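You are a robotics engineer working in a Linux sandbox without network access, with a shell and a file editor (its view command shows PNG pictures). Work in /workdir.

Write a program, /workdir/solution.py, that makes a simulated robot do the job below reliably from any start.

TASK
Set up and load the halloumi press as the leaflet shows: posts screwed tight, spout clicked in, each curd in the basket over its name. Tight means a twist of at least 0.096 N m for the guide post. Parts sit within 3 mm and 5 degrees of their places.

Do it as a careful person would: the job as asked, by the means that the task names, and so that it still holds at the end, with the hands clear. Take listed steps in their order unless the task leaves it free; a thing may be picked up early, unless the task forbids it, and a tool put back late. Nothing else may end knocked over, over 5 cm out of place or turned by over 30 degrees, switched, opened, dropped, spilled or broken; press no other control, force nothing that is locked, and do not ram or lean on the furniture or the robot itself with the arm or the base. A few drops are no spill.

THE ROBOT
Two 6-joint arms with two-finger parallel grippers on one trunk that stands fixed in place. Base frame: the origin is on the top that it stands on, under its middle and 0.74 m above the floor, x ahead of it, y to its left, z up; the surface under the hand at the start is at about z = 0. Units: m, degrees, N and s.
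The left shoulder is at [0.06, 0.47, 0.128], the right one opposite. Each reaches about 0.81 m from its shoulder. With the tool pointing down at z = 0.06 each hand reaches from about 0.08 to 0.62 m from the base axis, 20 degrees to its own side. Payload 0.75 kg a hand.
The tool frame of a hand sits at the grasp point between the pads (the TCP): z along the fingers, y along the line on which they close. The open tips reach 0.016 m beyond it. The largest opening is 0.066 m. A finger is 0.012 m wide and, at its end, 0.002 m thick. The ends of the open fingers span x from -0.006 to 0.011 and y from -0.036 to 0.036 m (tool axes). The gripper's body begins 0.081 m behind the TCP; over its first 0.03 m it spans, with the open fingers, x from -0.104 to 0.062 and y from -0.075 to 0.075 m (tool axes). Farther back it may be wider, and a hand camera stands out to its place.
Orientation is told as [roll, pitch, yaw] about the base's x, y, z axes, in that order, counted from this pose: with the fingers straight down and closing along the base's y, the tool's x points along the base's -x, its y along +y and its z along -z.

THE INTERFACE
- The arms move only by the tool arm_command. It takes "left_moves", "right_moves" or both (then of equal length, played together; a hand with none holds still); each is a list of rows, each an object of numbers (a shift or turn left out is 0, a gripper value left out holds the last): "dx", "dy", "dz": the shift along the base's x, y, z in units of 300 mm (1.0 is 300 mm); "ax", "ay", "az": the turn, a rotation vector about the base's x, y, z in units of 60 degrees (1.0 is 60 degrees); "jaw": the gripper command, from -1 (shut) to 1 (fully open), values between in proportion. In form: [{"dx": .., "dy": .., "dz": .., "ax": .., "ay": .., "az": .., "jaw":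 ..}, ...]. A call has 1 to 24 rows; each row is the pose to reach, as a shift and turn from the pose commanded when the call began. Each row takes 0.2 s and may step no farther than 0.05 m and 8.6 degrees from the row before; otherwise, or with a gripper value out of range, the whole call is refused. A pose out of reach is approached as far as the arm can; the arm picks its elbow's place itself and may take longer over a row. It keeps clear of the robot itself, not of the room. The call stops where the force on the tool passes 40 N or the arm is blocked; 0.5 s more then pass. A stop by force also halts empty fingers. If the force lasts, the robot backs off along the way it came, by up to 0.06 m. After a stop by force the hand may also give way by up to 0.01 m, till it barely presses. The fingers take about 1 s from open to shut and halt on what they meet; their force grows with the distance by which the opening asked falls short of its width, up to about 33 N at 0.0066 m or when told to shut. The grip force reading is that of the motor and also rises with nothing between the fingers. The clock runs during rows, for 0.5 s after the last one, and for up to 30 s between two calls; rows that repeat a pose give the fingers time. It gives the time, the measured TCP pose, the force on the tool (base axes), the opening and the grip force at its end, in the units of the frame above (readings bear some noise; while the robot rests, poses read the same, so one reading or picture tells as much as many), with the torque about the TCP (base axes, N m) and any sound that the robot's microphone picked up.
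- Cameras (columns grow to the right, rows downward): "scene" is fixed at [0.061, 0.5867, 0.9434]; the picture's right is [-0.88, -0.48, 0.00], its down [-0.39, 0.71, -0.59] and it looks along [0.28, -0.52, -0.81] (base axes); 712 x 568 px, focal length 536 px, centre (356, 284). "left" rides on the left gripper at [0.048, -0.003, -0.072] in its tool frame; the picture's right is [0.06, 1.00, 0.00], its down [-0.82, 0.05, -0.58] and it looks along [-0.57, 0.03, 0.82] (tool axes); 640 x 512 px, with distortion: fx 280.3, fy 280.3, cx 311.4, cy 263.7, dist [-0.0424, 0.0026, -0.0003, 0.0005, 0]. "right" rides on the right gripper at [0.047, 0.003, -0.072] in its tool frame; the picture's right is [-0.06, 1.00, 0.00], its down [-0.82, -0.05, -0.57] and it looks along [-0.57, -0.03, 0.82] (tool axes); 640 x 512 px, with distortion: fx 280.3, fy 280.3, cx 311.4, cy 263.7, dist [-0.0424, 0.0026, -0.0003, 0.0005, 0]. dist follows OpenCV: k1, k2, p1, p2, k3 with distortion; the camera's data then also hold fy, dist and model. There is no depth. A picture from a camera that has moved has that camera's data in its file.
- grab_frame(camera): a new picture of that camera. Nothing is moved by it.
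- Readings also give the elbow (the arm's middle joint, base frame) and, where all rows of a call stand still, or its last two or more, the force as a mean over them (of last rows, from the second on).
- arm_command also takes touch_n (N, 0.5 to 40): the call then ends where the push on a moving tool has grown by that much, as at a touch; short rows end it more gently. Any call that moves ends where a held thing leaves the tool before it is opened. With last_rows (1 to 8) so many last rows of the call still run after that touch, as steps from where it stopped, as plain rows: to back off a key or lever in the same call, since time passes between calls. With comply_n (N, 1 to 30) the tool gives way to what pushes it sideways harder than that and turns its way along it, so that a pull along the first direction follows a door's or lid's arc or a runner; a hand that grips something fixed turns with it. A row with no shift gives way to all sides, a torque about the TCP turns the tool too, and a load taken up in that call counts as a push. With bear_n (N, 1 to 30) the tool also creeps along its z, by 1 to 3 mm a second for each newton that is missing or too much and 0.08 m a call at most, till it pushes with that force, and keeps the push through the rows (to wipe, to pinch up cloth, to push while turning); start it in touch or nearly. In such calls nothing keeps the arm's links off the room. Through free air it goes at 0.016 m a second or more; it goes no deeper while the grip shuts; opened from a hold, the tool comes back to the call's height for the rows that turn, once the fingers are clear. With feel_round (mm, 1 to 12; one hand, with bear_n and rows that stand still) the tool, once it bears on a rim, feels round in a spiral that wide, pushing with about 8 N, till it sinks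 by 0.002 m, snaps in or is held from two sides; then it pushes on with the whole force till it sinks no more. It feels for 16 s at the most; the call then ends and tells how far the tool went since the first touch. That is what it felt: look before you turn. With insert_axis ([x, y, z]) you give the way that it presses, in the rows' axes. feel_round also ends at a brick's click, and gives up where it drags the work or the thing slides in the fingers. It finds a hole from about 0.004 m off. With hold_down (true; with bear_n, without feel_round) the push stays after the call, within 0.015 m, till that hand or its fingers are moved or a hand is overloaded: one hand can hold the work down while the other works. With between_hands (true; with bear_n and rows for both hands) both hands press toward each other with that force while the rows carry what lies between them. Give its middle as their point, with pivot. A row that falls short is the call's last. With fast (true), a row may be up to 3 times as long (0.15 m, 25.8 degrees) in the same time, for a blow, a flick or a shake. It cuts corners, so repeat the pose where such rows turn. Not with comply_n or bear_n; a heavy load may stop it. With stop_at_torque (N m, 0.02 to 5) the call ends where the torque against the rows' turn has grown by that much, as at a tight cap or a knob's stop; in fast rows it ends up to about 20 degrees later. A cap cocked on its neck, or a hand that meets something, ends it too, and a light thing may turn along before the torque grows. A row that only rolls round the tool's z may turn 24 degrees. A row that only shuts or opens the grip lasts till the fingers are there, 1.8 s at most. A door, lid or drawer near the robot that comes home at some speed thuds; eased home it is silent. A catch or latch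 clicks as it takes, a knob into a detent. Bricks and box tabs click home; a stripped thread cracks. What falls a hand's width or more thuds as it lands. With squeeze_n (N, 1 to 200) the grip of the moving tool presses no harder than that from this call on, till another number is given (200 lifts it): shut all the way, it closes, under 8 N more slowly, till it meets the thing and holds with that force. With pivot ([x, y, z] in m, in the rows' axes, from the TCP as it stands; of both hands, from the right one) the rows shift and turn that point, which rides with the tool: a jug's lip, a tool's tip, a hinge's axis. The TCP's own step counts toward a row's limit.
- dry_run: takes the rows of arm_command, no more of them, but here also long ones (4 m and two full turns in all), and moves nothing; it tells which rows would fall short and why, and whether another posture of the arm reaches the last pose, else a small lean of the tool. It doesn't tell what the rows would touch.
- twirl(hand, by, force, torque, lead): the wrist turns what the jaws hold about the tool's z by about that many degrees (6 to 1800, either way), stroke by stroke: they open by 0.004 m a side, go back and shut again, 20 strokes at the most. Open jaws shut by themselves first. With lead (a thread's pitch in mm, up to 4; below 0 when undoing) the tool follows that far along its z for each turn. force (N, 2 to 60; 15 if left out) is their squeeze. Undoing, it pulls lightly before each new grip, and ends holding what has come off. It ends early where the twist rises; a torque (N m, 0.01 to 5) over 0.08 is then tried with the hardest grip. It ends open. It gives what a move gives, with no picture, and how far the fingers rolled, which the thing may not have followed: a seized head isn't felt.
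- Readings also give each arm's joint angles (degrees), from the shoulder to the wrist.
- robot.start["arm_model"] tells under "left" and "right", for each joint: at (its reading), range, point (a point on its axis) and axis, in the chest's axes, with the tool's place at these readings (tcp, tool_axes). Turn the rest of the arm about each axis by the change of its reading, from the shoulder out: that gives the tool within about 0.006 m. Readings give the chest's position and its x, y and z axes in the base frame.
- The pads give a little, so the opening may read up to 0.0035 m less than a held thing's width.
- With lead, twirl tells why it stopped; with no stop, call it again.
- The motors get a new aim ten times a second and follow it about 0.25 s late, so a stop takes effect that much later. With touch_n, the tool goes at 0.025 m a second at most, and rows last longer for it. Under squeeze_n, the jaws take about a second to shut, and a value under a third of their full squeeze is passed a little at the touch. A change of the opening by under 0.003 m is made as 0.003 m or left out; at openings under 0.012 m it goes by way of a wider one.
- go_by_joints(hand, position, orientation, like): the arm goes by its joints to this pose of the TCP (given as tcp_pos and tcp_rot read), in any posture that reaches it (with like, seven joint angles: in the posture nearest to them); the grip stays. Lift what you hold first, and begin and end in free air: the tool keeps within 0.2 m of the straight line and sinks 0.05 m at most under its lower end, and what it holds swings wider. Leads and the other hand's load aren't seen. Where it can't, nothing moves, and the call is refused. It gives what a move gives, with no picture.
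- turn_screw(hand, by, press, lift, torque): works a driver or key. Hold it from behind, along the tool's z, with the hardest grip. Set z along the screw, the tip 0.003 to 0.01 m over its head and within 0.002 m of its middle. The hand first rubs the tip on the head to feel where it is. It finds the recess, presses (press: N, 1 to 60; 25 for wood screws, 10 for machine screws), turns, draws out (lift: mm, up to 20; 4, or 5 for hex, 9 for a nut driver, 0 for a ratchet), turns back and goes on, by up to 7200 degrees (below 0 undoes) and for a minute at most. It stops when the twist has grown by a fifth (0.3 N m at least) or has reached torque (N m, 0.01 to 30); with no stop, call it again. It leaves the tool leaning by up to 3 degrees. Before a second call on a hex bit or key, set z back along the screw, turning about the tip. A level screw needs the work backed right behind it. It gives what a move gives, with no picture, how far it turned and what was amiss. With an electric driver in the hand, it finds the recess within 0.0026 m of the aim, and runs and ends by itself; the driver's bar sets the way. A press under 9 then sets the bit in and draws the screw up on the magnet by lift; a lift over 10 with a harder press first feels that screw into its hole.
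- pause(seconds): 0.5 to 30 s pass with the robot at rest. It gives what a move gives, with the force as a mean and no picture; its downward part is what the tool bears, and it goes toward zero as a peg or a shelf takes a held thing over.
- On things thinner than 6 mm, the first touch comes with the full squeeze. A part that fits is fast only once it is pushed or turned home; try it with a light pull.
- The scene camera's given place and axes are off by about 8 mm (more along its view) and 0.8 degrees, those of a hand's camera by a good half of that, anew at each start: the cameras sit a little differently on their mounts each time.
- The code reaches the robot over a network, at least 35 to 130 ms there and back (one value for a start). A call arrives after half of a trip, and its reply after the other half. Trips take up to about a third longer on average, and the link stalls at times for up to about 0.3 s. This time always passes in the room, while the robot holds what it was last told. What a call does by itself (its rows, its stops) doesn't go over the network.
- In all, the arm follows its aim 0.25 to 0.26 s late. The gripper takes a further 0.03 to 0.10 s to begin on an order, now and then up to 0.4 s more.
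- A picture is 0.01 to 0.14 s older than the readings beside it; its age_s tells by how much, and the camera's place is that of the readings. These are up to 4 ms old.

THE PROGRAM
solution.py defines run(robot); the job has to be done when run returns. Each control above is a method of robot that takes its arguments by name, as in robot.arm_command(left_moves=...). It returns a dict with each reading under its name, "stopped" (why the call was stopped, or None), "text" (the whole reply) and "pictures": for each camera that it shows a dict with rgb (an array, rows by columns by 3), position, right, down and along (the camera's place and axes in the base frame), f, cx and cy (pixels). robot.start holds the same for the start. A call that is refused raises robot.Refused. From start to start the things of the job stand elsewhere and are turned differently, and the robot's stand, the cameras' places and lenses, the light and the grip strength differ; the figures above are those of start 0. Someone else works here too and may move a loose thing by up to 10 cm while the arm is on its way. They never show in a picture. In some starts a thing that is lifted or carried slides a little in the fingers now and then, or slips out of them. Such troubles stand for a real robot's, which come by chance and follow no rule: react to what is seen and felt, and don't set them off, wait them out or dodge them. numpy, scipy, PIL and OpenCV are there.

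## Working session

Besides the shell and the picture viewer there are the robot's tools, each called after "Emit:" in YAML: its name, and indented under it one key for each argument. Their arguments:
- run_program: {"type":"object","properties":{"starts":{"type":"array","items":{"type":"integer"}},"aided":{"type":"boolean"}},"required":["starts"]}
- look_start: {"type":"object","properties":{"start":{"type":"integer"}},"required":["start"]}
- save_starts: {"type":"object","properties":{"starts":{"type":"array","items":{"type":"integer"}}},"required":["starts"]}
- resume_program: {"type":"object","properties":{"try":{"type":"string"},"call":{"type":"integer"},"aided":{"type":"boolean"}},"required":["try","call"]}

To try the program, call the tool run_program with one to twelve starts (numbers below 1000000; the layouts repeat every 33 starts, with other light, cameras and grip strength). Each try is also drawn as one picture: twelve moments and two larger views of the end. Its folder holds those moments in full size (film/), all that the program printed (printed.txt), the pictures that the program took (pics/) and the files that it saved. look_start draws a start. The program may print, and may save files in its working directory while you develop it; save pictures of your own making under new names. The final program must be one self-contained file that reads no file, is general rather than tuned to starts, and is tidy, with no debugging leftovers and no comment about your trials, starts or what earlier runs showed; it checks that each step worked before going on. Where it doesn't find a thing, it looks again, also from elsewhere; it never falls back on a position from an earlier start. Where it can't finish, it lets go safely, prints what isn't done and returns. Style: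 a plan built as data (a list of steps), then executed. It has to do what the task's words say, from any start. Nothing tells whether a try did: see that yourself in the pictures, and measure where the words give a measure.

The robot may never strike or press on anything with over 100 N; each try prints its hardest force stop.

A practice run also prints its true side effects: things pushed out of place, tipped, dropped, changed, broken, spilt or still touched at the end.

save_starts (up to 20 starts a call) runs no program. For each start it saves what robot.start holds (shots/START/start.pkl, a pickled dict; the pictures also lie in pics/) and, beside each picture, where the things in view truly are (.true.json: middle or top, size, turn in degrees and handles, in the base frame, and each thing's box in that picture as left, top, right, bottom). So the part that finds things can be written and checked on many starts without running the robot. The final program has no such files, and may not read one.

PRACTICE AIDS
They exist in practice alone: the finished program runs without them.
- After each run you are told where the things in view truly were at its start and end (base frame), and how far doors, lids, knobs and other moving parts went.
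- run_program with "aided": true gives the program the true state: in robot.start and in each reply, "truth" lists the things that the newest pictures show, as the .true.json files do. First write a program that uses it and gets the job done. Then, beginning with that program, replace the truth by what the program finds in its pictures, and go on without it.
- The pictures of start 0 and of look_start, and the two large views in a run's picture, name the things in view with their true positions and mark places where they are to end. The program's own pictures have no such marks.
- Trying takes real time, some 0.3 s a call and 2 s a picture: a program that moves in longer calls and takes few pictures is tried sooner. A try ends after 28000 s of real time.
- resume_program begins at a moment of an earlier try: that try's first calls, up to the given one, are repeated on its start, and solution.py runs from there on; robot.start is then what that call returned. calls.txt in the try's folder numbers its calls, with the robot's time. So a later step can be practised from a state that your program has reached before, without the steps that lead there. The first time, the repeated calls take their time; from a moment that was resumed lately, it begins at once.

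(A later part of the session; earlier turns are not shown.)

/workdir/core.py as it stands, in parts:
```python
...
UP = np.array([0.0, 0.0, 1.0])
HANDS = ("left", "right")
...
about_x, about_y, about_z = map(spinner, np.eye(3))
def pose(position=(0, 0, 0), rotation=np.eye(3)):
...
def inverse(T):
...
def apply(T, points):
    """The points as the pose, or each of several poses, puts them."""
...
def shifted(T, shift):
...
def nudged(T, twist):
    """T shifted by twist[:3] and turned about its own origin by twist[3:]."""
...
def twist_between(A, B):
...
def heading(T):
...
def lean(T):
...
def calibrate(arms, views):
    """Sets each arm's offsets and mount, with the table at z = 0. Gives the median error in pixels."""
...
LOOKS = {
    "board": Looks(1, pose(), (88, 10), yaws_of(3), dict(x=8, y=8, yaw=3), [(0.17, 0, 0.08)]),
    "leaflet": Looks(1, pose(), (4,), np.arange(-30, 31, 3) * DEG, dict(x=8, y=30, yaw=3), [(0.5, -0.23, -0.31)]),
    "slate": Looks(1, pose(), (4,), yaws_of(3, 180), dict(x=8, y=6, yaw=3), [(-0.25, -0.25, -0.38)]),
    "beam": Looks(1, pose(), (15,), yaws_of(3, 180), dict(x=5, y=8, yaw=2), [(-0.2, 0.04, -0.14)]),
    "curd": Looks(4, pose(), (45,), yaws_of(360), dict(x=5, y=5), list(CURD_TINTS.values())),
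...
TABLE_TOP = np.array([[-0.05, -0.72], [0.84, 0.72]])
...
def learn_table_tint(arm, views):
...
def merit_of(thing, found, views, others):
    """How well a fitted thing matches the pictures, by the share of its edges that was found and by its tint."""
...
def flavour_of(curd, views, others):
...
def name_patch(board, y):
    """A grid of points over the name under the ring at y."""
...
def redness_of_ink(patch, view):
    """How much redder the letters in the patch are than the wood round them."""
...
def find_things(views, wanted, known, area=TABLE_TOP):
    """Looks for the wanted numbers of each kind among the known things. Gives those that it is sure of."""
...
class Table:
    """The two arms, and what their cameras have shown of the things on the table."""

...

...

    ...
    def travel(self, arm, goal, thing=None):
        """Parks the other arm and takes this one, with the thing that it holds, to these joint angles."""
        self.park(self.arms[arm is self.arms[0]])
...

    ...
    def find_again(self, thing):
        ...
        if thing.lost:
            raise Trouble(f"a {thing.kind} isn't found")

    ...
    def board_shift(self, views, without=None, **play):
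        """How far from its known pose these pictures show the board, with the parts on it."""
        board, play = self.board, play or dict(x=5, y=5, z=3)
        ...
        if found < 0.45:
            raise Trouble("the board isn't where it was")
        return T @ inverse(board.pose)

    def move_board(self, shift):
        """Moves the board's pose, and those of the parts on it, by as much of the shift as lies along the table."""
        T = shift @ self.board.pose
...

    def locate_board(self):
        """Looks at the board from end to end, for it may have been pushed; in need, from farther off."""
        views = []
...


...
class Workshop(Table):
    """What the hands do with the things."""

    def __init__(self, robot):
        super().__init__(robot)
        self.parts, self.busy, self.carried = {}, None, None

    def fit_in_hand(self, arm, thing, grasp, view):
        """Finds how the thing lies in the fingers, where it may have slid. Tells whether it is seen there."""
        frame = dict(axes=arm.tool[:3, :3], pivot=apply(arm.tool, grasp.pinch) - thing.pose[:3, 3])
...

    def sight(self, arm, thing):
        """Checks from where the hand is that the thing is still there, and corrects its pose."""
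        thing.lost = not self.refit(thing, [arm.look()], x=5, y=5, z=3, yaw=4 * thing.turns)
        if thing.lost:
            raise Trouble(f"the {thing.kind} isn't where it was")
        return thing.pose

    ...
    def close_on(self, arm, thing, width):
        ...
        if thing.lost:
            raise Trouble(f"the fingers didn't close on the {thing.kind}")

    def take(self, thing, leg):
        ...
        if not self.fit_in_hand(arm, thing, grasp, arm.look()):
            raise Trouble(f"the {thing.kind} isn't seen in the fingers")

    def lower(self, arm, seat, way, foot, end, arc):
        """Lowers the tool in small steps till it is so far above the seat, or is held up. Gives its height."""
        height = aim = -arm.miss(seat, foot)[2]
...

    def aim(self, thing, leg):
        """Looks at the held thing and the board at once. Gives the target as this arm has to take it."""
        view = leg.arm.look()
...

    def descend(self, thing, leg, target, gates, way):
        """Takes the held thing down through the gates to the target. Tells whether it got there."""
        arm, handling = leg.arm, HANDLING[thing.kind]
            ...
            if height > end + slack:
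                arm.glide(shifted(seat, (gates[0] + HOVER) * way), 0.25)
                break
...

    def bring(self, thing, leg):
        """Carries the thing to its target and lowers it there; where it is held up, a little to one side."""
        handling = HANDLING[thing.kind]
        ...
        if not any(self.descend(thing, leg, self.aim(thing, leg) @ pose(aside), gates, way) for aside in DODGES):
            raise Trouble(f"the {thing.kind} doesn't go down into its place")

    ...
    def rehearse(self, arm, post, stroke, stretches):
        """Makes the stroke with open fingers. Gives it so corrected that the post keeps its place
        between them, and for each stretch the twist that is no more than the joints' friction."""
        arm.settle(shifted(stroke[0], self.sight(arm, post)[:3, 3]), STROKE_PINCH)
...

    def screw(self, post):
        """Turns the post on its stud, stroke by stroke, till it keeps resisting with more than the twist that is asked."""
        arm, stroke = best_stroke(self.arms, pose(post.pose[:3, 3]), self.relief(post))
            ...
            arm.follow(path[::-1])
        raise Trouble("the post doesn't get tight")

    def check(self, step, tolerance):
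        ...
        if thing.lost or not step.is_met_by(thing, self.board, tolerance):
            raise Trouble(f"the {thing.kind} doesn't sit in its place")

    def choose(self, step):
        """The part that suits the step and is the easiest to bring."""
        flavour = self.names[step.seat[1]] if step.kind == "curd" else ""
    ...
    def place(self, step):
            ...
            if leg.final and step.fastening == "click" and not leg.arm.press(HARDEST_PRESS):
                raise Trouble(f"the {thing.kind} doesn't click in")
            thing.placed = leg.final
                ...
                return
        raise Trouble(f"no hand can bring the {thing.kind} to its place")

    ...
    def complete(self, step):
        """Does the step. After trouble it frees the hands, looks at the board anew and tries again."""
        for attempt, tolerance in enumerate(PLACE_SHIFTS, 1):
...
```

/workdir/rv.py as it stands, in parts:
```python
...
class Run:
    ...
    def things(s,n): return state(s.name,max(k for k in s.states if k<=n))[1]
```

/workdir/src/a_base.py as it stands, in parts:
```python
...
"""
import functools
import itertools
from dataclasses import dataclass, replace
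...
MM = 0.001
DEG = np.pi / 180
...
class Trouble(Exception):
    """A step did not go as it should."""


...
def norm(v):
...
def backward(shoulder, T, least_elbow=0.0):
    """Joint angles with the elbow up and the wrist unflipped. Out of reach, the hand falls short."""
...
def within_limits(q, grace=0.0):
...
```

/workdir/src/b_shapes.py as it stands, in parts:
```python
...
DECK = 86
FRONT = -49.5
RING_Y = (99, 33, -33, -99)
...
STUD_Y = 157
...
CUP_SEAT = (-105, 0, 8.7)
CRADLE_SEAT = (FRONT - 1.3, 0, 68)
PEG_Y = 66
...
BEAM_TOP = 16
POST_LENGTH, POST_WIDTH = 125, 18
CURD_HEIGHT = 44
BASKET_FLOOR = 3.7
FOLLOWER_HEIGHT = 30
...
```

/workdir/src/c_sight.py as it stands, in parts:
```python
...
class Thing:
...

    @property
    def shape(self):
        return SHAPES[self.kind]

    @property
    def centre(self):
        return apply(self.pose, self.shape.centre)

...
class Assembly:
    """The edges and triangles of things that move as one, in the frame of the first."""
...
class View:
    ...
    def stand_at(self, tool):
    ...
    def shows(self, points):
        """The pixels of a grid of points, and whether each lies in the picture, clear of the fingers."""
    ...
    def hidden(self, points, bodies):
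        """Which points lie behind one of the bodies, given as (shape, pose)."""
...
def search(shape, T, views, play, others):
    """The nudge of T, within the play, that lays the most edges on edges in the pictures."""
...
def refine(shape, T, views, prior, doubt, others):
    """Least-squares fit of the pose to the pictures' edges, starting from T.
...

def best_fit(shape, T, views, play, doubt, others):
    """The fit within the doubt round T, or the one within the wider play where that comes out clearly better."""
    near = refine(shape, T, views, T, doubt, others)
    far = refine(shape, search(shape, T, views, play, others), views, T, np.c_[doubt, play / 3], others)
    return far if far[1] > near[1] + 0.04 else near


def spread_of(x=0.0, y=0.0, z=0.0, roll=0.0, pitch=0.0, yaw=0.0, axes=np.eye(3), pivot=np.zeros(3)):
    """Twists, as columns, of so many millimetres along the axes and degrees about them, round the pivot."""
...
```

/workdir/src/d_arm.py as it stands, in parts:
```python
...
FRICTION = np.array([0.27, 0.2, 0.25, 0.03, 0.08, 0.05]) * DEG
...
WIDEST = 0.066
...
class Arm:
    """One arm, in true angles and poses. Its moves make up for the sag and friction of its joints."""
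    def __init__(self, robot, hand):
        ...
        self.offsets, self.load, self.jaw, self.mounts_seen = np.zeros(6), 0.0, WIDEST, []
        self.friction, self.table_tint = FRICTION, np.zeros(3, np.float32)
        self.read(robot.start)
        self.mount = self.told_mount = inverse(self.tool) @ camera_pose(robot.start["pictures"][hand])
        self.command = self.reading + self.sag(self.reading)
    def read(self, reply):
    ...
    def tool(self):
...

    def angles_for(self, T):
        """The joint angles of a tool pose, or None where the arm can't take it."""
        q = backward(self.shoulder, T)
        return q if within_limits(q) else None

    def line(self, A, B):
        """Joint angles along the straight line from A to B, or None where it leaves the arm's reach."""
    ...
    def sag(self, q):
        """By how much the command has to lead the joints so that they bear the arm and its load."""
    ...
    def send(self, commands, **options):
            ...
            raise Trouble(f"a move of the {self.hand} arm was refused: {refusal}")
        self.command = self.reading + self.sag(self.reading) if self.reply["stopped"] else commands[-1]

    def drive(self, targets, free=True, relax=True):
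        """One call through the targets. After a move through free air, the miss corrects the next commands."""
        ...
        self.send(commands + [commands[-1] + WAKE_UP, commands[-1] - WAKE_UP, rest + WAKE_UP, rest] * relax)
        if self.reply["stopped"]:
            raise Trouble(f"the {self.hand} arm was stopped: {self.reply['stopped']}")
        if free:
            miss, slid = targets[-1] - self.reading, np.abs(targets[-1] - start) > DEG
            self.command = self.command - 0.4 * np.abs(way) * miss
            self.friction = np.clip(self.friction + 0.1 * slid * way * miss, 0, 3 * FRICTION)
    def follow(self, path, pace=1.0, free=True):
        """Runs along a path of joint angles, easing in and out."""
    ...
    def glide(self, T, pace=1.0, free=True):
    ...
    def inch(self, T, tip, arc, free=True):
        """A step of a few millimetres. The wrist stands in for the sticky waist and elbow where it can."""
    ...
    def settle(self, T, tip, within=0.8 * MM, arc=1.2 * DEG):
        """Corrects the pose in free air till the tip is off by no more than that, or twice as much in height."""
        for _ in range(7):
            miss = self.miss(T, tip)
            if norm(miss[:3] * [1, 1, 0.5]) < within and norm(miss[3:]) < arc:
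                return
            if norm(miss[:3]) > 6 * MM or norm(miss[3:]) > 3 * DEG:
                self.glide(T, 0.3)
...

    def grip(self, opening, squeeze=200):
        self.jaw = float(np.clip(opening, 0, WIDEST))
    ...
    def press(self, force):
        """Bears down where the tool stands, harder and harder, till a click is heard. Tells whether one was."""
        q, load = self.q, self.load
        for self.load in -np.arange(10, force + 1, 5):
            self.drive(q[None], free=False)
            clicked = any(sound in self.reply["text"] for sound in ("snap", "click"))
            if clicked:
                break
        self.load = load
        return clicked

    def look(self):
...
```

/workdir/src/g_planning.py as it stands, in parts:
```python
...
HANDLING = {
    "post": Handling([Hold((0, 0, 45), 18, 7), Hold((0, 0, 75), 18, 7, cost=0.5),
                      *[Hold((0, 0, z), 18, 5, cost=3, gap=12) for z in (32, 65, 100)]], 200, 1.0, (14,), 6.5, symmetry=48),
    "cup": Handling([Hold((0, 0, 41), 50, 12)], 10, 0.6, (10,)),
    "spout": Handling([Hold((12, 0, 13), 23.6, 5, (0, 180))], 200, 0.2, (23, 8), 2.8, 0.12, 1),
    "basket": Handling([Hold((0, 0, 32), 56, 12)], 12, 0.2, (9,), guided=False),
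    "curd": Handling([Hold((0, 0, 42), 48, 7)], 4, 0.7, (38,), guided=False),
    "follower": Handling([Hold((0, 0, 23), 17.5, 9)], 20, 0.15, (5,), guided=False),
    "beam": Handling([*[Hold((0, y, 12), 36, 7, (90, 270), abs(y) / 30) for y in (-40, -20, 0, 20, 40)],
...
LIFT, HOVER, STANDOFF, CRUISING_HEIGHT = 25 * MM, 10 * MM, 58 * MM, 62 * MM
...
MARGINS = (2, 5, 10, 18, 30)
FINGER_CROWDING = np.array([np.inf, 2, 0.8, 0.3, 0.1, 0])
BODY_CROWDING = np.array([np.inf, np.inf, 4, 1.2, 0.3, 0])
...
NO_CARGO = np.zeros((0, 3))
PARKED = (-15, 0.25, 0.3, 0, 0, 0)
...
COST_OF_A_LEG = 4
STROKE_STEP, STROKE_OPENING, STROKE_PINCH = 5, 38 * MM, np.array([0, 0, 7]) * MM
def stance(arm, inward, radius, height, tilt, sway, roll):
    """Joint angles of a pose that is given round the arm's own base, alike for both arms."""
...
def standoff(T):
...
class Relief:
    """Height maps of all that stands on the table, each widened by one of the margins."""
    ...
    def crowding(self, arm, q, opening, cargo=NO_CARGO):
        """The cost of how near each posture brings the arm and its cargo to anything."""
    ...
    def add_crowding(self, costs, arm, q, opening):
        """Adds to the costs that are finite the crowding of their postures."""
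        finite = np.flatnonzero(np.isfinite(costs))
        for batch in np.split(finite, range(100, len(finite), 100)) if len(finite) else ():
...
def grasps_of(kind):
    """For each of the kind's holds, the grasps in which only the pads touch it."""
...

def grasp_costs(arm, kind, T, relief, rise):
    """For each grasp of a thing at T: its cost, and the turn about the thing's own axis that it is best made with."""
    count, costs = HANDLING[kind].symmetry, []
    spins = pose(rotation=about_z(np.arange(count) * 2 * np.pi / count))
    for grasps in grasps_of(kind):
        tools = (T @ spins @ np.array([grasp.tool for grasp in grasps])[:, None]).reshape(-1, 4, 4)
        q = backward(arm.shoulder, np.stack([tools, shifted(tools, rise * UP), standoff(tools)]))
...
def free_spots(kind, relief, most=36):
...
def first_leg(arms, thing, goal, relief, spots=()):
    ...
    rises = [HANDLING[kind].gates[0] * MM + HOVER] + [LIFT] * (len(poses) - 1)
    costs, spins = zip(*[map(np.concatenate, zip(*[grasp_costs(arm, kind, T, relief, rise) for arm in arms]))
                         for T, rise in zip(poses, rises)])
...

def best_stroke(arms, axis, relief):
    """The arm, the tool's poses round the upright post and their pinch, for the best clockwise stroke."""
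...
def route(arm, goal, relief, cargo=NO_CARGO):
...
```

```bash
cd /workdir && python3 - <<'E'
def sub(p,a,b):
    s=open(p).read(); assert s.count(a)==1,(p,a,s.count(a)); open(p,'w').write(s.replace(a,b))
p='src/a_base.py'
sub(p,'import functools\n','import contextlib\nimport functools\n')
sub(p,'''    """A step did not go as it should."""
''','''    """Something did not go as it should, and may be tried again."""


class Defeat(Exception):
    """The job can't be finished."""
''')
p='src/b_shapes.py'
sub(p,'CRADLE_SEAT = (FRONT - 1.3, 0, 68)','CRADLE_SEAT = (FRONT - 1.1, 0, 66.5)')
p='src/c_sight.py'
sub(p,'''def best_fit(shape, T, views, play, doubt, others):
    """The fit within the doubt round T, or the one within the wider play where that comes out clearly better."""
    near = refine(shape, T, views, T, doubt, others)
    far = refine(shape, search(shape, T, views, play, others), views, T, np.c_[doubt, play / 3], others)
    return far if far[1] > near[1] + 0.04 else near
''','''def best_fit(shape, T, views, doubt, plays, others):
    """The fit within the doubt round T, or one within a wider play where that comes out clearly better."""
    best = refine(shape, T, views, T, doubt, others)
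    for play in plays:
        wider = refine(shape, search(shape, T, views, play, others), views, T, np.c_[doubt, play / 3], others)
        if wider[1] > best[1] + 0.04:
            best = wider
    return best
''')
p='src/d_arm.py'
sub(p,'''        self.friction, self.table_tint = FRICTION, np.zeros(3, np.float32)
''','''        self.friction, self.table_tint = FRICTION, np.zeros(3, np.float32)
        self.barred, self.clicked = [], False
''')
sub(p,'''    def angles_for(self, T):
        """The joint angles of a tool pose, or None where the arm can't take it."""
        q = backward(self.shoulder, T)
        return q if within_limits(q) else None

''','')
sub(p,'''        self.command = self.reading + self.sag(self.reading) if self.reply["stopped"] else commands[-1]

''','''        self.command = commands[-1]
        self.clicked |= any(sound in self.reply["text"] for sound in ("snap", "click"))
        if self.reply["stopped"] or "out of reach" in self.reply["text"]:
            self.command = self.reading + self.sag(self.reading)
            self.balk(self.reply["stopped"] or "out of reach")

    def balk(self, reason):
        """Gives up a move. Unless it was for a dropped load, the posture isn't planned again."""
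        if "left the tool" not in reason:
            self.barred.append(self.q)
        raise Trouble(f"the {self.hand} arm was stopped: {reason}")

    def relax(self):
        self.send([self.reading + self.sag(self.reading)] * 2)

''')
sub(p,'''        if self.reply["stopped"]:
            raise Trouble(f"the {self.hand} arm was stopped: {self.reply['stopped']}")
        if free:
            miss, slid = targets[-1] - self.reading, np.abs(targets[-1] - start) > DEG
''','''        if free:
            miss, slid = (targets[-1] - self.reading).clip(-DEG, DEG), np.abs(targets[-1] - start) > DEG
''')
sub(p,'''        for _ in range(7):
            miss = self.miss(T, tip)
            if norm(miss[:3] * [1, 1, 0.5]) < within and norm(miss[3:]) < arc:
                return
''','''        for attempt in range(9):
            miss = self.miss(T, tip)
            off = norm(miss[:3] * [1, 1, 0.5])
            if off < within * max(1, attempt / 4) and norm(miss[3:]) < arc * max(1, attempt / 4):
                return
            if attempt >= 3 and off > 4 * MM:
                self.relax()
                self.balk("it is held up")
''')
sub(p,'''        """Bears down where the tool stands, harder and harder, till a click is heard. Tells whether one was."""
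        q, load = self.q, self.load
        for self.load in -np.arange(10, force + 1, 5):
            self.drive(q[None], free=False)
            clicked = any(sound in self.reply["text"] for sound in ("snap", "click"))
            if clicked:
                break
        self.load = load
        return clicked
''','''        """Bears down where the tool stands, harder and harder, till a click has been heard."""
        q, load = self.q, self.load
        try:
            for self.load in -np.arange(10, force + 1, 5):
                if not self.clicked:
                    self.drive(q[None], free=False)
        finally:
            self.load = load
''')
p='src/g_planning.py'
sub(p,'''200, 0.2, (23, 8), 2.8, 0.12, 1)''','''200, 0.2, (24.5, 9.5), 4.3, 0.11, 1)''')
sub(p,'FINGER_CROWDING = np.array([np.inf, 2, 0.8, 0.3, 0.1, 0])','FINGER_CROWDING = np.array([np.inf, 5, 1, 0.3, 0.1, 0])')
sub(p,'''        """Adds to the costs that are finite the crowding of their postures."""
''','''        """Adds to the costs that are finite the crowding of their postures, and rules out the barred ones."""
        for barred in arm.barred:
            costs[np.abs(q - barred).max(1) < 7 * DEG] = np.inf
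''')
E
grep -n "angles_for" src/*.py; grep -n "snap" runs/028_start3/log.txt; grep -B8 -A3 "snap" runs/028_start{3,5}/log.txt | cut -c1-220
```

```text
268:[477]    !! heard: snap
runs/028_start3/log.txt-[460]     settle [  4.4   1.5 -10.2] -> [-0.1 -0.5  0.2  0.2 -0.1  0.2] in 4
runs/028_start3/log.txt-[465]     lower to 8: 8.2 lateral [-0.3 -0.4 -0.4 -1.1  0.  -1.  -0.2 -0.8 -1.  -0.7] z [-2.3 -1.  -1.5 -2.1 -2.2] rot [0.5 0.3 0.4] w 22.9 f 32.8 F [ 0.2 -0.6 -1.2] M [0.12, 0.0, -0.08]
runs/028_start3/log.txt-[467]     settle [-1.3 -0.7 -0.2] -> [ 0.1  0.2 -0.4  0.8  0.   0.2] in 2
runs/028_start3/log.txt-[472]     lower to 0: 0.8 lateral [-0.8  0.8  0.   0.  -0.2 -0.3  0.1 -0.1  0.  -0.6] z [-1.1 -1.  -1.2 -3.3 -4.8] rot [-0.  0.  0.] w 22.9 f 33.5 F [-2.4 -1.6  3.5] M [0.0, 0.03, 0.04]
runs/028_start3/log.txt-[473]     press -10 [0.2 0.  0.1 0.  0.  0.3] w 22.9 f 32.8 F [-1.  -0.3  5.4] M [-0.07, 0.07, -0.07]
runs/028_start3/log.txt-[474]     press -15 [ 0.2  0.1  0.2 -0.1  0.   0.2] w 22.9 f 32.9 F [-2.3 -3.4  7.8] M [0.1, 0.01, -0.07]
runs/028_start3/log.txt-[475]     press -20 [ 0.1  0.   0.3  0.1 -0.  -0.1] w 22.9 f 33.4 F [ 1.   2.7 14. ] M [-0.13, 0.03, 0.02]
runs/028_start3/log.txt-[476]     press -25 [ 0.2 -0.   0.4 -0.1  0.   0.1] w 22.9 f 33.0 F [-0.5 -0.3 14.5] M [-0.03, 0.06, -0.11]
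runs/028_start3/log.txt:[477]    !! heard: snap
runs/028_start3/log.txt-[477]     press -30 [ 0.9  0.4  1.2  0.5 -0.1 -0.1] w 22.9 f 33.0 F [-2.3 -1.  17.3] M [-0.12, -0.02, 0.03]
runs/028_start3/log.txt-[492]     check board found 0.79 moved [ 0.3 -0.2  0.4  0.   0.   0.1]
runs/028_start3/log.txt-[492]     check board found 0.85 moved [ 0.6 -0.7 -0.1  0.  -0.  -0.1]
--
runs/028_start5/log.txt-[503]     settle [ 0.3 -0.1 -9.7] -> [-0.4 -0.2 -0.6 -0.   0.2  0.1] in 1
runs/028_start5/log.txt-[507]     lower to 8: 6.9 lateral [ 0.5 -1.  -0.4 -0.7 -0.1  0.2 -0.9  0. ] z [ 1.   1.5 -1.5  1.1] rot [-0.3  0.5 -0.2] w 22.9 f 30.6 F [ 3.8 -5.8 -1. ] M [0.0, 0.02, -0.08]
runs/028_start5/log.txt-[512]     settle [-0.9  0.   1.1] -> [-0.  -0.4 -0.  -0.4  0.4 -0.1] in 5
runs/028_start5/log.txt-[514]     lower to 0: 0.2 lateral [-0.7  0.4  0.  -0.1] z [ 1.4 -0.1] rot [-0.8  0.3 -0.2] w 22.9 f 31.4 F [ 0.6 -1.  -1.5] M [0.01, 0.02, -0.05]
runs/028_start5/log.txt-[515]     press -10 [-0.1 -0.4  1.4  0.   0.  -0.1] w 22.9 f 31.1 F [-0.4  2.6  3.6] M [-0.08, 0.01, -0.06]
runs/028_start5/log.txt-[516]     press -15 [ 0.4 -0.8  1.6 -0.2 -0.1 -0. ] w 22.9 f 30.4 F [-3.9  7.1  6.3] M [-0.13, -0.07, -0.07]
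runs/028_start5/log.txt-[517]     press -20 [ 0.4 -0.6  1.8 -0.2 -0.1 -0.2] w 22.9 f 31.6 F [-4.2  5.7 10.5] M [-0.01, -0.22, 0.02]
runs/028_start5/log.txt-[518]     press -25 [ 0.2 -0.3  2.2 -0.3 -0.2 -0.1] w 22.9 f 30.5 F [ 0.7 -1.2 16.5] M [0.14, -0.05, 0.04]
runs/028_start5/log.txt:[519]    !! heard: snap
runs/028_start5/log.txt-[519]     press -30 [ 0.1 -0.5  3.1 -0.3  0.1  0.1] w 22.9 f 31.0 F [-0.7  2.5 16.2] M [-0.17, -0.09, -0.16]
runs/028_start5/log.txt-[534]     check board found 0.77 moved [-0.7  0.1  0.7 -0.  -0.2  0. ]
runs/028_start5/log.txt-[534]     check board found 0.82 moved [-0.1 -0.4 -0.   0.  -0.1 -0. ]
```

```bash
cd /workdir && python3 - <<'E'
def sub(p,a,b):
    s=open(p).read(); assert s.count(a)==1,(p,a,s.count(a)); open(p,'w').write(s.replace(a,b))
p='src/d_arm.py'
s=open(p).read(); i=s.index('        for attempt in range(9):'); j=s.index('    def grip(')
s=s[:i]+'''        for attempt in range(9):
            miss, lenience = self.miss(T, tip), 1.2 ** max(attempt - 3, 0)
            off = norm(miss[:3] * [1, 1, 0.5])
            if off < within * lenience and norm(miss[3:]) < arc * lenience:
                return
            if attempt >= 3 and off > 4 * MM:
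                break
            if norm(miss[:3]) > 6 * MM or norm(miss[3:]) > 3 * DEG:
                self.glide(T, 0.3)
            else:
                self.inch(T, tip, arc)
        self.relax()
        self.balk("it is held up")

'''+s[j:]
open(p,'w').write(s)

p='src/g_planning.py'
sub(p,'''def grasp_costs(arm, kind, T, relief, rise):
    """For each grasp of a thing at T: its cost, and the turn about the thing's own axis that it is best made with."""
''','''def grasp_costs(arm, kind, groups, T, relief, rise):
    """For each of these grasps of a thing at T: its cost, and the turn about the thing's own axis that it is best made with."""
''')
sub(p,'''    for grasps in grasps_of(kind):
        tools =''','''    for grasps in groups:
        tools =''')
sub(p,'grasp_costs(arm, kind, T, relief, rise) for arm in arms','grasp_costs(arm, kind, grasps_of(kind), T, relief, rise) for arm in arms')
sub(p,'''def best_stroke(''','''def ways_down(leg, kind, spots, relief):
    """Carries that take a thing, held as on this leg, to one of the spots; the cheapest first."""
    legs = []
    for spot in spots:
        (cost,), (spin,) = grasp_costs(leg.arm, kind, [[leg.grasp]], spot, relief, LIFT)
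        legs += [replace(leg, target=spot @ spin, final=False, cost=cost)] * bool(np.isfinite(cost))
    return sorted(legs, key=lambda way: way.cost)


def best_stroke(''')
E
cat > src/h_workshop.py <<'E'


# -------------------------------------------------------------------- looking

SURVEY = [(-15, 0.26, 0.28, -8, 0, 25), (-15, 0.40, 0.26, 8, -20, -20), (0, 0.47, 0.24, 10, 0, 0),
          (20, 0.46, 0.25, 8, 18, 25), (17, 0.37, 0.27, 0, 0, -60), (17, 0.24, 0.32, 0, 22, 0),
          (45, 0.25, 0.28, -12, 0, -25), (49, 0.38, 0.29, 12, -22, 15), (45, 0.52, 0.28, 24, 0, -15),
          (70, 0.47, 0.26, 10, 15, 0), (75, 0.38, 0.25, -5, 0, 60), (85, 0.27, 0.29, -5, -18, 0)]
SCENERY = ("board", "leaflet", "slate")
PATCHES = np.array([(x, y, 0) for x in (0.15, 0.4, 0.65) for y in (-0.5, -0.25, 0, 0.25, 0.5)])
PATCH = np.array([(x, y, 0.03) for x in (-0.1, 0, 0.1) for y in (-0.1, 0, 0.1)])
NEARBY = dict(x=5, y=5, z=3, yaw=4)
PUSHED = dict(x=12, y=12, z=3, yaw=8)
ASKEW = dict(x=4, y=4, z=4, roll=5, pitch=5, yaw=2)
PERCHED = dict(x=7, y=7, z=7, roll=12, pitch=12, yaw=4)
FIT_DOUBT = dict(x=1.5, y=1.5, z=1.5, roll=0.5, pitch=0.5, yaw=1.5)


class Table:
    """The two arms, and what their cameras have shown of the things on the table."""

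    def __init__(self, robot):
        self.arms, self.things, self.names = [Arm(robot, hand) for hand in HANDS], [], {}

    def all_of(self, kind):
        return [thing for thing in self.things if thing.kind == kind]

    def others(self, thing):
        return [other for other in self.things if other is not thing and not other.lost]

    def relief(self, without=None):
        return Relief([thing for thing in self.things if thing is not without])

    @property
    def board(self):
        return self.all_of("board")[0]

    def park(self, arm):
        if np.abs(arm.q - stance(arm, *PARKED)).max() > 8 * DEG:
            for path in route(arm, stance(arm, *PARKED), self.relief()):
                arm.follow(path)

    def travel(self, arm, goal, thing=None):
        """Parks the other arm and takes this one, with the thing that it holds, to these joint angles."""
        self.park(self.arms[arm is self.arms[0]])
        held = inverse(arm.tool) @ thing.pose if thing else None
        cargo = apply(held, thing.shape.skin[::3]) if thing else NO_CARGO
        try:
            for path in route(arm, goal, self.relief(thing), cargo):
                arm.follow(path)
        finally:
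            if thing:
                thing.pose = arm.tool @ held

    def look_at(self, points, count, distance, facing=UP):
        """Pictures of the points from up to so many sides."""
        views = []
        for arm, q in viewpoints(self.arms, points, self.relief(), count, distance, facing):
            with contextlib.suppress(Trouble):
                self.travel(arm, q)
                if arm.jaw < WIDEST:
                    arm.grip(WIDEST)
                views.append(arm.look())
        if not views:
            raise Trouble("no hand can get a look")
        return views

    def look_over(self, swing):
        """Pictures of the whole table from above, taken with the waists swung so many degrees inward."""
        views = []
        for arm in self.arms:
            arm.follow(np.linspace(arm.q, stance(arm, *PARKED)))
        for arm in self.arms:
            for inward, *place in SURVEY:
                arm.follow(np.linspace(arm.q, stance(arm, inward + swing, *place)))
                views.append(arm.look())
            arm.follow(np.linspace(arm.q, stance(arm, *PARKED)))
        return views

    def survey(self):
        """Calibrates the arms by pictures of the table and finds all the things."""
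        views = []
        for swing in (0, -9):
            views += self.look_over(swing)
            if calibrate(self.arms, views) < 0.6:
                for arm in self.arms:
                    learn_table_tint(arm, [view for view in views if view.arm is arm])
                self.things = find_things(views, dict.fromkeys(SCENERY, 1), [])
                if self.all_of("board") and self.all_of("leaflet"):
                    break
        else:
            raise Defeat("the board and the leaflet can't be made out")
        self.things += find_things(views, {kind: LOOKS[kind].count for kind in HANDLING}, self.things)
        for kind in HANDLING:
            for _ in range(LOOKS[kind].count - len(self.all_of(kind))):
                self.things.append(Thing(kind, self.board.pose, lost=True))
                self.search_table(self.things[-1])

    def read_name_pair(self, pair, count):
        """Reads two names on the board's front by the colour of their letters."""
        patches = {y: name_patch(self.board, y) for y in pair}
        points = np.vstack([patch[::12, ::20].reshape(-1, 3) for patch in patches.values()])
        front, bodies = -self.board.pose[:3, 0], [(thing.shape, thing.pose) for thing in self.others(None)]
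        views = self.look_at(points, count, 0.16, front)
        for y, patch in patches.items():
            inks = [redness_of_ink(patch, view) for view in views if view.shows(patch)[1].all()
                    and view.hidden(patch[::6, ::6].reshape(-1, 3) + front * MM, bodies).mean() < 0.15]
            if inks:
                self.names[y] = "chilli" if np.mean(inks) > 0.25 else "mint" if np.mean(inks) < -0.2 else "plain"

    def read_names(self):
        """Reads the names, and looks again at them and at the curds till the two agree."""
        curds = self.all_of("curd")
        for count in (1, 3, 5):
            for pair in (RING_Y[:2], RING_Y[2:]):
                self.read_name_pair(pair, count)
            for curd in curds if count > 1 else ():
                curd.flavour = flavour_of(curd, self.look_at(curd.marks, count - 1, 0.16), self.others(curd))
            if sorted(self.names.values()) == sorted(curd.flavour for curd in curds):
                return
        raise Defeat("the names don't match the curds that are seen")

    def search_table(self, thing):
        """Looks for a lost thing round its last place, and then all over the table."""
        last = thing.centre * [1, 1, 0]
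        for middle in [last, *PATCHES[norm(PATCHES - last).argsort()]]:
            with contextlib.suppress(Trouble):
                views = self.look_at(middle + PATCH, 4, 0.24)
                area = (middle[:2] + [[-0.2], [0.2]]).clip(*TABLE_TOP)
                for found in find_things(views, {thing.kind: 1}, self.others(thing), area):
                    thing.pose, thing.flavour = found.pose, thing.flavour or found.flavour
                    thing.lost = thing.placed = False
                    return

    def find_again(self, thing):
        thing.lost = not self.refit(thing, self.look_at(thing.marks, 2, 0.18), [PUSHED, PERCHED], 0.65)
        if thing.lost:
            self.search_table(thing)
        if thing.lost:
            raise Defeat(f"a {thing.kind} isn't found")

    def refit(self, thing, views, plays, least=0.5):
        """Fits the thing anew within those plays, if it then has at least that merit. Tells whether it has."""
        others = self.others(thing)
        frame = dict(axes=about_z(heading(thing.pose)), pivot=thing.pose[:3, :3] @ thing.shape.centre)
        doubt, *plays = [spread_of(**play | dict(yaw=play["yaw"] * thing.turns), **frame)
                         for play in ({name: FIT_DOUBT[name] for name in plays[0]}, *plays)]
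        T, found = best_fit(thing.shape, thing.pose, views, doubt, plays, others)
        if merit_of(Thing(thing.kind, T), found, views, others) < least:
            return False
        thing.pose = T
        return True

    def board_shift(self, views, without=None, **play):
        """How far from its known pose these pictures show the board, with the parts on it."""
        board, play = self.board, play or dict(x=5, y=5, z=3)
        parts = [board] + [thing for thing in self.others(without) if thing.placed]
        pivot = np.mean([view.tool[:3, 3] for view in views], 0) - board.pose[:3, 3]
        T, found = best_fit(Assembly(parts), board.pose, views, spread_of(1.5, 1.5, 1.5, 0.1, 0.1, 0.3, pivot=pivot),
                            [spread_of(**play, pivot=pivot)], [thing for thing in self.others(None) if thing not in parts])
        if found < 0.45:
            raise Trouble("the board isn't where it was")
        return T @ inverse(board.pose)

    def move_board(self, shift):
        """Moves the board's pose, and those of the parts on it, by as much of the shift as lies along the table."""
        before, moved = self.board.pose, shift @ self.board.pose
        self.board.pose = pose(moved[:3, 3] * [1, 1, 0], about_z(heading(moved)))
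        for thing in self.things:
            if thing.placed:
                thing.pose = self.board.pose @ inverse(before) @ thing.pose

    def locate_board(self):
        """Looks at the board from end to end, for it may have been pushed; in need, from farther off."""
        views = []
        for y in (STUD_Y, -STUD_Y):
            points = np.array([(x, y * share, DECK + 5) for x in (FRONT, -FRONT) for share in (0, 0.5, 1.1)]) * MM
            views += self.look_at(apply(self.board.pose, points), 1, 0.2)
        try:
            self.move_board(self.board_shift(views, x=20, y=20, yaw=6))
        except Trouble:
            views += self.look_at(self.board.centre + PATCH, 4, 0.3)
            for found in find_things(views, {"board": 1}, []):
                self.move_board(found.pose @ inverse(self.board.pose))
        self.move_board(self.board_shift(views, x=3, y=3, z=2, yaw=1))


# ------------------------------------------------------------------- handling

SLIDES = [dict(x=4, z=4, pitch=10), dict(x=5, y=2, z=5, roll=5, pitch=10, yaw=5), dict(x=14, z=14, pitch=30)]
DODGES = np.array([(0, 0, 0), (0, 0, 0), (0, 1, 0), (0, -1, 0), (1.5, 0, 0), (-1.5, 0, 0)]) * MM
TIGHT = 0.096
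MOST_TURNING = 9 * 360
HARDEST_PRESS = 50


class Hands(Table):
    """What the hands do with the things.

    While fingers are round a thing, busy holds their arm and the opening that frees it.
    While a thing is off its support, carried holds the thing, its leg and a copy of it as it stood.
    """

    def __init__(self, robot):
        super().__init__(robot)
        self.busy, self.carried = None, None

    def fit_in_hand(self, arm, thing, grasp, view):
        """Finds how the thing lies in the fingers, where it may have slid. Tells whether it is seen there."""
        frame = dict(axes=arm.tool[:3, :3], pivot=apply(arm.tool, grasp.pinch) - thing.pose[:3, 3])
        T, found = best_fit(thing.shape, thing.pose, [view], spread_of(1, 0.5, 1, 0.3, 0.4, 0.3, **frame),
                            [spread_of(**slide, **frame) for slide in SLIDES], self.others(thing))
        if found < 0.55 or not arm.holding:
            return False
        thing.pose = T
        return True

    def sight(self, arm, thing):
        """Checks from where the hand is that the thing is still there, and corrects its pose."""
        thing.lost = not self.refit(thing, [arm.look()], [NEARBY], 0.35 if thing.placed else 0.5)
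        if thing.lost:
            raise Trouble(f"the {thing.kind} isn't where it was")
        return thing.pose

    def approach(self, arm, T, opening):
        self.travel(arm, backward(arm.shoulder, standoff(T)))
        arm.grip(opening)

    def close_on(self, arm, thing, width):
        arm.grip(0, HANDLING[thing.kind].squeeze)
        thing.lost = not -3.5 * MM < arm.opening - width < 2 * MM
        if thing.lost:
            raise Trouble(f"the fingers didn't close on the {thing.kind}")

    def take(self, thing, leg):
        arm, grasp, handling = leg.arm, leg.grasp, HANDLING[thing.kind]
        self.approach(arm, thing.pose @ grasp.tool, grasp.opening)
        T = self.sight(arm, thing) @ grasp.tool
        near = nudged(T, 0.42 * twist_between(T, standoff(T)))
        self.busy = arm, grasp.opening
        arm.glide(near, 0.5)
        arm.settle(near, grasp.pinch)
        T = self.sight(arm, thing) @ grasp.tool
        arm.glide(shifted(T, 1.5 * MM * UP), 0.25)
        arm.settle(T, grasp.pinch, MM)
        self.close_on(arm, thing, grasp.width)
        held = inverse(arm.tool) @ thing.pose
        held[1, 3] -= apply(held @ grasp.tool, grasp.pinch)[1]
        rise = handling.gates[0] * MM + HOVER if thing.placed else LIFT
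        self.carried = thing, leg, replace(thing)
        arm.load, arm.clicked, thing.placed = handling.weight, False, False
        arm.glide(shifted(arm.tool, rise * UP), 0.3)
        thing.pose = arm.tool @ held
        if not self.fit_in_hand(arm, thing, grasp, arm.look()):
            raise Trouble(f"the {thing.kind} isn't seen in the fingers")

    def lower(self, arm, seat, way, foot, end, arc):
        """Lowers the tool in small steps till it is so far above the seat, or is held up. Gives its height."""
        height = aim = -arm.miss(seat, foot)[2]
        while height > end + 0.7 * MM:
            aim = max(aim - 4 * MM, end) if aim > end else aim - 2 * MM
            arm.inch(shifted(seat, aim * way), foot, arc, free=False)
            before, height = height, -arm.miss(seat, foot)[2]
            if height - aim > (4.5 if before - height < 0.8 * MM else 8) * MM:
                break
        return height

    def aim(self, thing, leg):
        """Looks at the held thing and the board at once. Gives the target as this arm has to take it."""
        view = leg.arm.look()
        seen = self.fit_in_hand(leg.arm, thing, leg.grasp, view)
        if not (seen if leg.final else leg.arm.holding):
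            raise Trouble(f"the {thing.kind} isn't seen in the fingers")
        return self.board_shift([view]) @ leg.target if leg.final else leg.target

    def descend(self, thing, leg, target, gates, way):
        """Takes the held thing down through the gates to the target. Tells whether it got there."""
        arm, handling = leg.arm, HANDLING[thing.kind]
        held, arc = inverse(arm.tool) @ thing.pose, min(1.2 * DEG, 1.2 * MM / thing.shape.radius)
        seat, foot, slack = target @ inverse(held), held[:3, 3], (handling.slack if leg.final else 12) * MM
        try:
            for gate, end in zip(gates, [*gates[1:], 0]):
                arm.settle(shifted(seat, gate * way), foot, (0.6 if leg.final else 2) * MM, arc)
                height = self.lower(arm, seat, way, foot, end, arc)
                if height > end + slack:
                    self.lift_off(arm, shifted(seat, (gates[0] + HOVER) * way))
                    return False
            if leg.final and not handling.guided:
                arm.settle(shifted(seat, (max(height, 0) + 0.5 * MM) * way), foot, 0.7 * MM, arc)
            return True
        finally:
            thing.pose = arm.tool @ held

    def bring(self, thing, leg):
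        """Carries the thing to its target and lowers it there; where it is held up, a little to one side."""
        handling = HANDLING[thing.kind]
        gates, way = np.array(handling.gates if leg.final else [6]) * MM, UP + handling.slant * leg.target[:3, 0]
        hover = shifted(leg.target, (gates[0] + HOVER) * way) @ inverse(thing.pose) @ leg.arm.tool
        self.travel(leg.arm, backward(leg.arm.shoulder, hover), thing)
        if not any(self.descend(thing, leg, self.aim(thing, leg) @ pose(aside), gates, way) for aside in DODGES):
            raise Trouble(f"the {thing.kind} doesn't go down into its place")

    def let_go(self):
        """Opens the fingers and draws the hand back, by the first way that is within its reach."""
        arm, opening = self.busy
        arm.load, self.carried = 0.0, None
        arm.relax()
        arm.grip(opening)
        self.busy = None
        for shift in ((standoff(arm.tool) - arm.tool)[:3, 3], -STANDOFF * arm.tool[:3, 2], 0.4 * STANDOFF * UP):
            if arm.line(arm.tool, shifted(arm.tool, shift)) is not None:
                return arm.glide(shifted(arm.tool, shift), 0.3)

    def set_down(self, thing, leg, origin):
        """Sets the held thing down on the table: where it was taken, or else on a free spot."""
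        arm, relief = leg.arm, self.relief(thing)
        if not np.isfinite(relief.crowding(arm, arm.q[None], arm.opening, apply(inverse(arm.tool) @ thing.pose, thing.shape.skin))):
            held = inverse(arm.tool) @ thing.pose
            arm.glide(shifted(arm.tool, (HANDLING[thing.kind].gates[0] * MM + HOVER) * UP), 0.25)
            thing.pose = arm.tool @ held
        back = [replace(leg, target=origin.pose, final=False)] * (not origin.placed)
        for way in back + ways_down(leg, thing.kind, free_spots(thing.kind, relief), relief)[:2]:
            with contextlib.suppress(Trouble):
                if arm.holding:
                    return self.bring(thing, way)
        raise Trouble(f"the {thing.kind} can't be set down")

    def free_hands(self):
        """Sets down what is held and draws the hand back. What has slipped out is to be looked for under it."""
        if self.carried:
            thing, leg, origin = self.carried
            if leg.arm.holding:
                self.set_down(thing, leg, origin)
            else:
                below = leg.arm.tool[:3, 3] * [1, 1, 0]
                ends = [end for end in (origin, replace(thing, pose=leg.target, placed=leg.final))
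                        if norm((end.centre - below)[:2]) < 0.06]
                end = (*ends, Thing(thing.kind, shifted(LOOKS[thing.kind].rest, below)))[0]
                thing.pose, thing.placed, thing.lost = end.pose, end.placed, True
        if self.busy:
            self.let_go()

    def carry_to(self, thing, goal, click):
        """Takes the thing to the goal on the board, by way of other spots where no one grasp serves."""
        for _ in range(4):
            relief = self.relief(thing)
            leg = first_leg(self.arms, thing, goal, relief)
            if leg.cost > 3 * COST_OF_A_LEG:
                leg = first_leg(self.arms, thing, goal, relief, free_spots(thing.kind, relief))
            if leg.arm is None:
                break
            self.take(thing, leg)
            self.bring(thing, leg)
            if leg.final and click:
                leg.arm.press(HARDEST_PRESS)
                if not leg.arm.clicked:
                    raise Trouble(f"the {thing.kind} doesn't click in")
            thing.placed = leg.final
            if leg.final:
                return
            self.let_go()
        raise Trouble(f"no hand can bring the {thing.kind} to its place")

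    def rehearse(self, arm, post, stroke, stretches):
        """Makes the stroke with open fingers. Gives it so corrected that the post keeps its place
        between them, and for each stretch the twist that is no more than the joints' friction."""
        arm.settle(shifted(stroke[0], self.sight(arm, post)[:3, 3]), STROKE_PINCH)
        seen, idle = [self.sight(arm, post)[:3, 3]], []
        path = backward(arm.shoulder, shifted(stroke, seen[0]))
        for stretch in stretches:
            arm.drive(path[stretch], relax=False)
            idle.append(arm.twist)
            seen.append(self.sight(arm, post)[:3, 3])
        arm.follow(path[::-1])
        drift = np.polynomial.polynomial.polyfit([0] + [stretch[-1] for stretch in stretches], seen, 2)
        drift = np.polynomial.polynomial.polyval(np.arange(len(stroke)), drift).T
        return shifted(stroke, drift - drift[0]), idle

    def screw(self, post):
        """Turns the post on its stud, stroke by stroke, till it keeps resisting with more than the twist that is asked."""
        arm, stroke = best_stroke(self.arms, pose(post.pose[:3, 3]), self.relief(post))
        sweep, resisted = (len(stroke) - 1) * STROKE_STEP, []
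        stretches = np.array_split(np.arange(1, len(stroke)), max(round(sweep / 35), 2))
        self.approach(arm, shifted(stroke[0], post.pose[:3, 3]), STROKE_OPENING)
        self.busy = arm, STROKE_OPENING
        stroke, idle = self.rehearse(arm, post, stroke, stretches)
        for _ in range(MOST_TURNING // sweep):
            tools = shifted(stroke, self.sight(arm, post)[:3, 3])
            path = backward(arm.shoulder, tools)
            arm.settle(tools[0], STROKE_PINCH)
            self.close_on(arm, post, POST_WIDTH * MM)
            for stretch, friction in zip(stretches, idle):
                arm.drive(path[stretch], free=False, relax=False)
                resisted.append(arm.twist - friction > TIGHT)
                if sum(resisted[-4:]) >= 3:
                    return
            arm.grip(STROKE_OPENING)
            arm.follow(path[::-1])
        raise Trouble("the post doesn't get tight")

    def stand_down(self):
        """Lets go of what is held and parks both arms, as far as that can be done."""
        for action in (self.free_hands, self.free_hands, *[functools.partial(self.park, arm) for arm in self.arms]):
            with contextlib.suppress(Trouble):
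                action()


# ------------------------------------------------------------------- the steps

ALLOWED_SHIFT, ALLOWED_TURN = 3 * MM, 5 * DEG
SHARES = (0.75, 0.8, 0.85, 0.9, 0.95, 1, 1, 1, 1, 1)


@dataclass(frozen=True)
class Step:
    """A part, its seat and heading on the board in millimetres and degrees, how it is made fast there,
    and the steps whose parts it covers."""
    kind: str
    seat: tuple
    yaw: float = 0.0
    fastening: str = ""
    covers: tuple = ()

    def __str__(self):
        return f"the {self.kind} at {self.seat[1]:+.0f} mm along the board"

    def place(self, board):
        return board.pose @ pose(np.array(self.seat) * MM, about_z(self.yaw * DEG))


def misfit(thing, place):
    """How far the thing is from the place, as a share of what the task allows."""
    miss, sideways = inverse(place) @ thing.pose, 0.7 if HANDLING[thing.kind].guided else 1
    shift = (apply(miss, thing.shape.centre) - thing.shape.centre) * [sideways, sideways, 1]
    return max(norm(shift) / ALLOWED_SHIFT, max(lean(miss), np.arcsin(abs(miss[1, 0])) * thing.turns) / ALLOWED_TURN)


class Workshop(Hands):
    """Does the steps and checks them."""

    def __init__(self, robot):
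        super().__init__(robot)
        self.parts, self.seated = {}, set()

    def choose(self, step):
        """The part that suits the step and is the easiest to bring."""
        flavour = self.names[step.seat[1]] if step.kind == "curd" else ""
        loose = [thing for thing in self.all_of(step.kind) if thing not in self.parts.values() and thing.flavour == flavour]
        goal = step.place(self.board)
        return min(loose, key=lambda thing: (first_leg(self.arms, thing, goal, self.relief(thing)).cost,
                                             abs(thing.centre[1])))

    def goal(self, step):
        """The step's place; for a part that stands free on another, halfway between that and the other's middle."""
        place = step.place(self.board)
        for below in step.covers if not HANDLING[step.kind].guided else ():
            place = shifted(place, (self.parts[below].centre - place[:3, 3]) * [0.5, 0.5, 0])
        return place

    def tighten(self, step):
        """Screws the post down. That may walk the board, which is looked at anew."""
        post = self.parts[step]
        try:
            self.screw(post)
        finally:
            walk, post.pose = (post.pose - step.place(self.board))[:3, 3], step.place(self.board)
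            self.move_board(pose(walk))
        self.seated.add(step)
        self.let_go()
        self.locate_board()

    def measure(self, step, count):
        """The misfit of the step's part, against the board, in pictures from so many sides."""
        thing = self.parts[step]
        views = self.look_at(replace(thing, pose=step.place(self.board)).marks, count, 0.16)
        self.move_board(self.board_shift(views, thing))
        for view in views:
            view.stand_at(inverse(self.board_shift([view], thing)) @ view.tool)
        thing.pose = step.place(self.board)
        thing.lost = not self.refit(thing, views, [ASKEW, PERCHED])
        return np.inf if thing.lost else misfit(thing, step.place(self.board))

    def fit(self, step, share):
        """Places and fastens the step's part unless that is done, and checks it to this share of what is allowed."""
        for thing in self.all_of(step.kind):
            if thing.lost:
                self.find_again(thing)
        thing = self.parts[step] = self.parts.get(step) or self.choose(step)
        for below in step.covers if not thing.placed else ():
            self.complete(below, SHARES[3:])
        if not thing.placed or not (step in self.seated or step.fastening == "screw"):
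            self.seated.discard(step)
            self.carry_to(thing, self.goal(step), step.fastening == "click")
            if step.fastening != "screw":
                self.seated.add(step)
            self.let_go()
        if step not in self.seated:
            self.tighten(step)
        if all(self.measure(step, count) > share for count in (2, 4)):
            if not step.fastening:
                self.seated.discard(step)
            raise Trouble(f"the {thing.kind} doesn't sit in its place")

    def complete(self, step, shares=SHARES):
        """Does the step. After trouble it frees the hands, looks at the board anew and tries again."""
        trouble = None
        for share in shares:
            try:
                if trouble:
                    self.free_hands()
                    self.locate_board()
                return self.fit(step, share)
            except Trouble as reason:
                trouble = reason
        raise Defeat(trouble)


# ------------------------------------------------------------------- the plan

def layer(kind, height, below=None):
    """A step for each of the board's rings, each one covering that of the layer below."""
    return [Step(kind, (0, y, height), covers=(below[i],) if below else ()) for i, y in enumerate(RING_Y)]


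BEAM_SEAT = DECK + BASKET_FLOOR + CURD_HEIGHT + FOLLOWER_HEIGHT
BASKETS = layer("basket", DECK)
CURDS = layer("curd", DECK + BASKET_FLOOR, BASKETS)
FOLLOWERS = layer("follower", DECK + BASKET_FLOOR + CURD_HEIGHT, CURDS)
PLAN = [
    *[Step("post", (0, y, DECK), fastening="screw") for y in (STUD_Y, -STUD_Y)],
    Step("cup", CUP_SEAT),
    Step("spout", CRADLE_SEAT, 180, "click"),
    *BASKETS,
    *CURDS,
    *FOLLOWERS,
    Step("beam", (0, 0, BEAM_SEAT), covers=tuple(FOLLOWERS)),
    *[Step("weight", (0, y, BEAM_SEAT + BEAM_TOP)) for y in (PEG_Y, -PEG_Y)],
]


def run(robot):
    shop, left = Workshop(robot), list(PLAN)
    try:
        shop.survey()
        shop.read_names()
        while left:
            shop.complete(left[0])
            left.pop(0)
    except (Trouble, Defeat) as reason:
        print(f"Stopped, for {reason}. Not done: {'; '.join(map(str, left))}.")
    finally:
        shop.stand_down()
E
python3 - <<'E'
def sub(p,a,b):
    s=open(p).read(); assert s.count(a)==1,(p,a,s.count(a)); open(p,'w').write(s.replace(a,b))
p='/workdir/src/c_sight.py'
sub(p,'''    @property
    def turns(self):''','''    @property
    def marks(self):
        """A few points spread over it."""
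        return apply(self.pose, self.shape.skin[::40])

    @property
    def turns(self):''')
p='/workdir/src/h_workshop.py'
sub(p,'self.lift_off(arm, shifted(seat, (gates[0] + HOVER) * way))','arm.glide(shifted(seat, (gates[0] + HOVER) * way), 0.25)')
E
```

```text
(no output)
```

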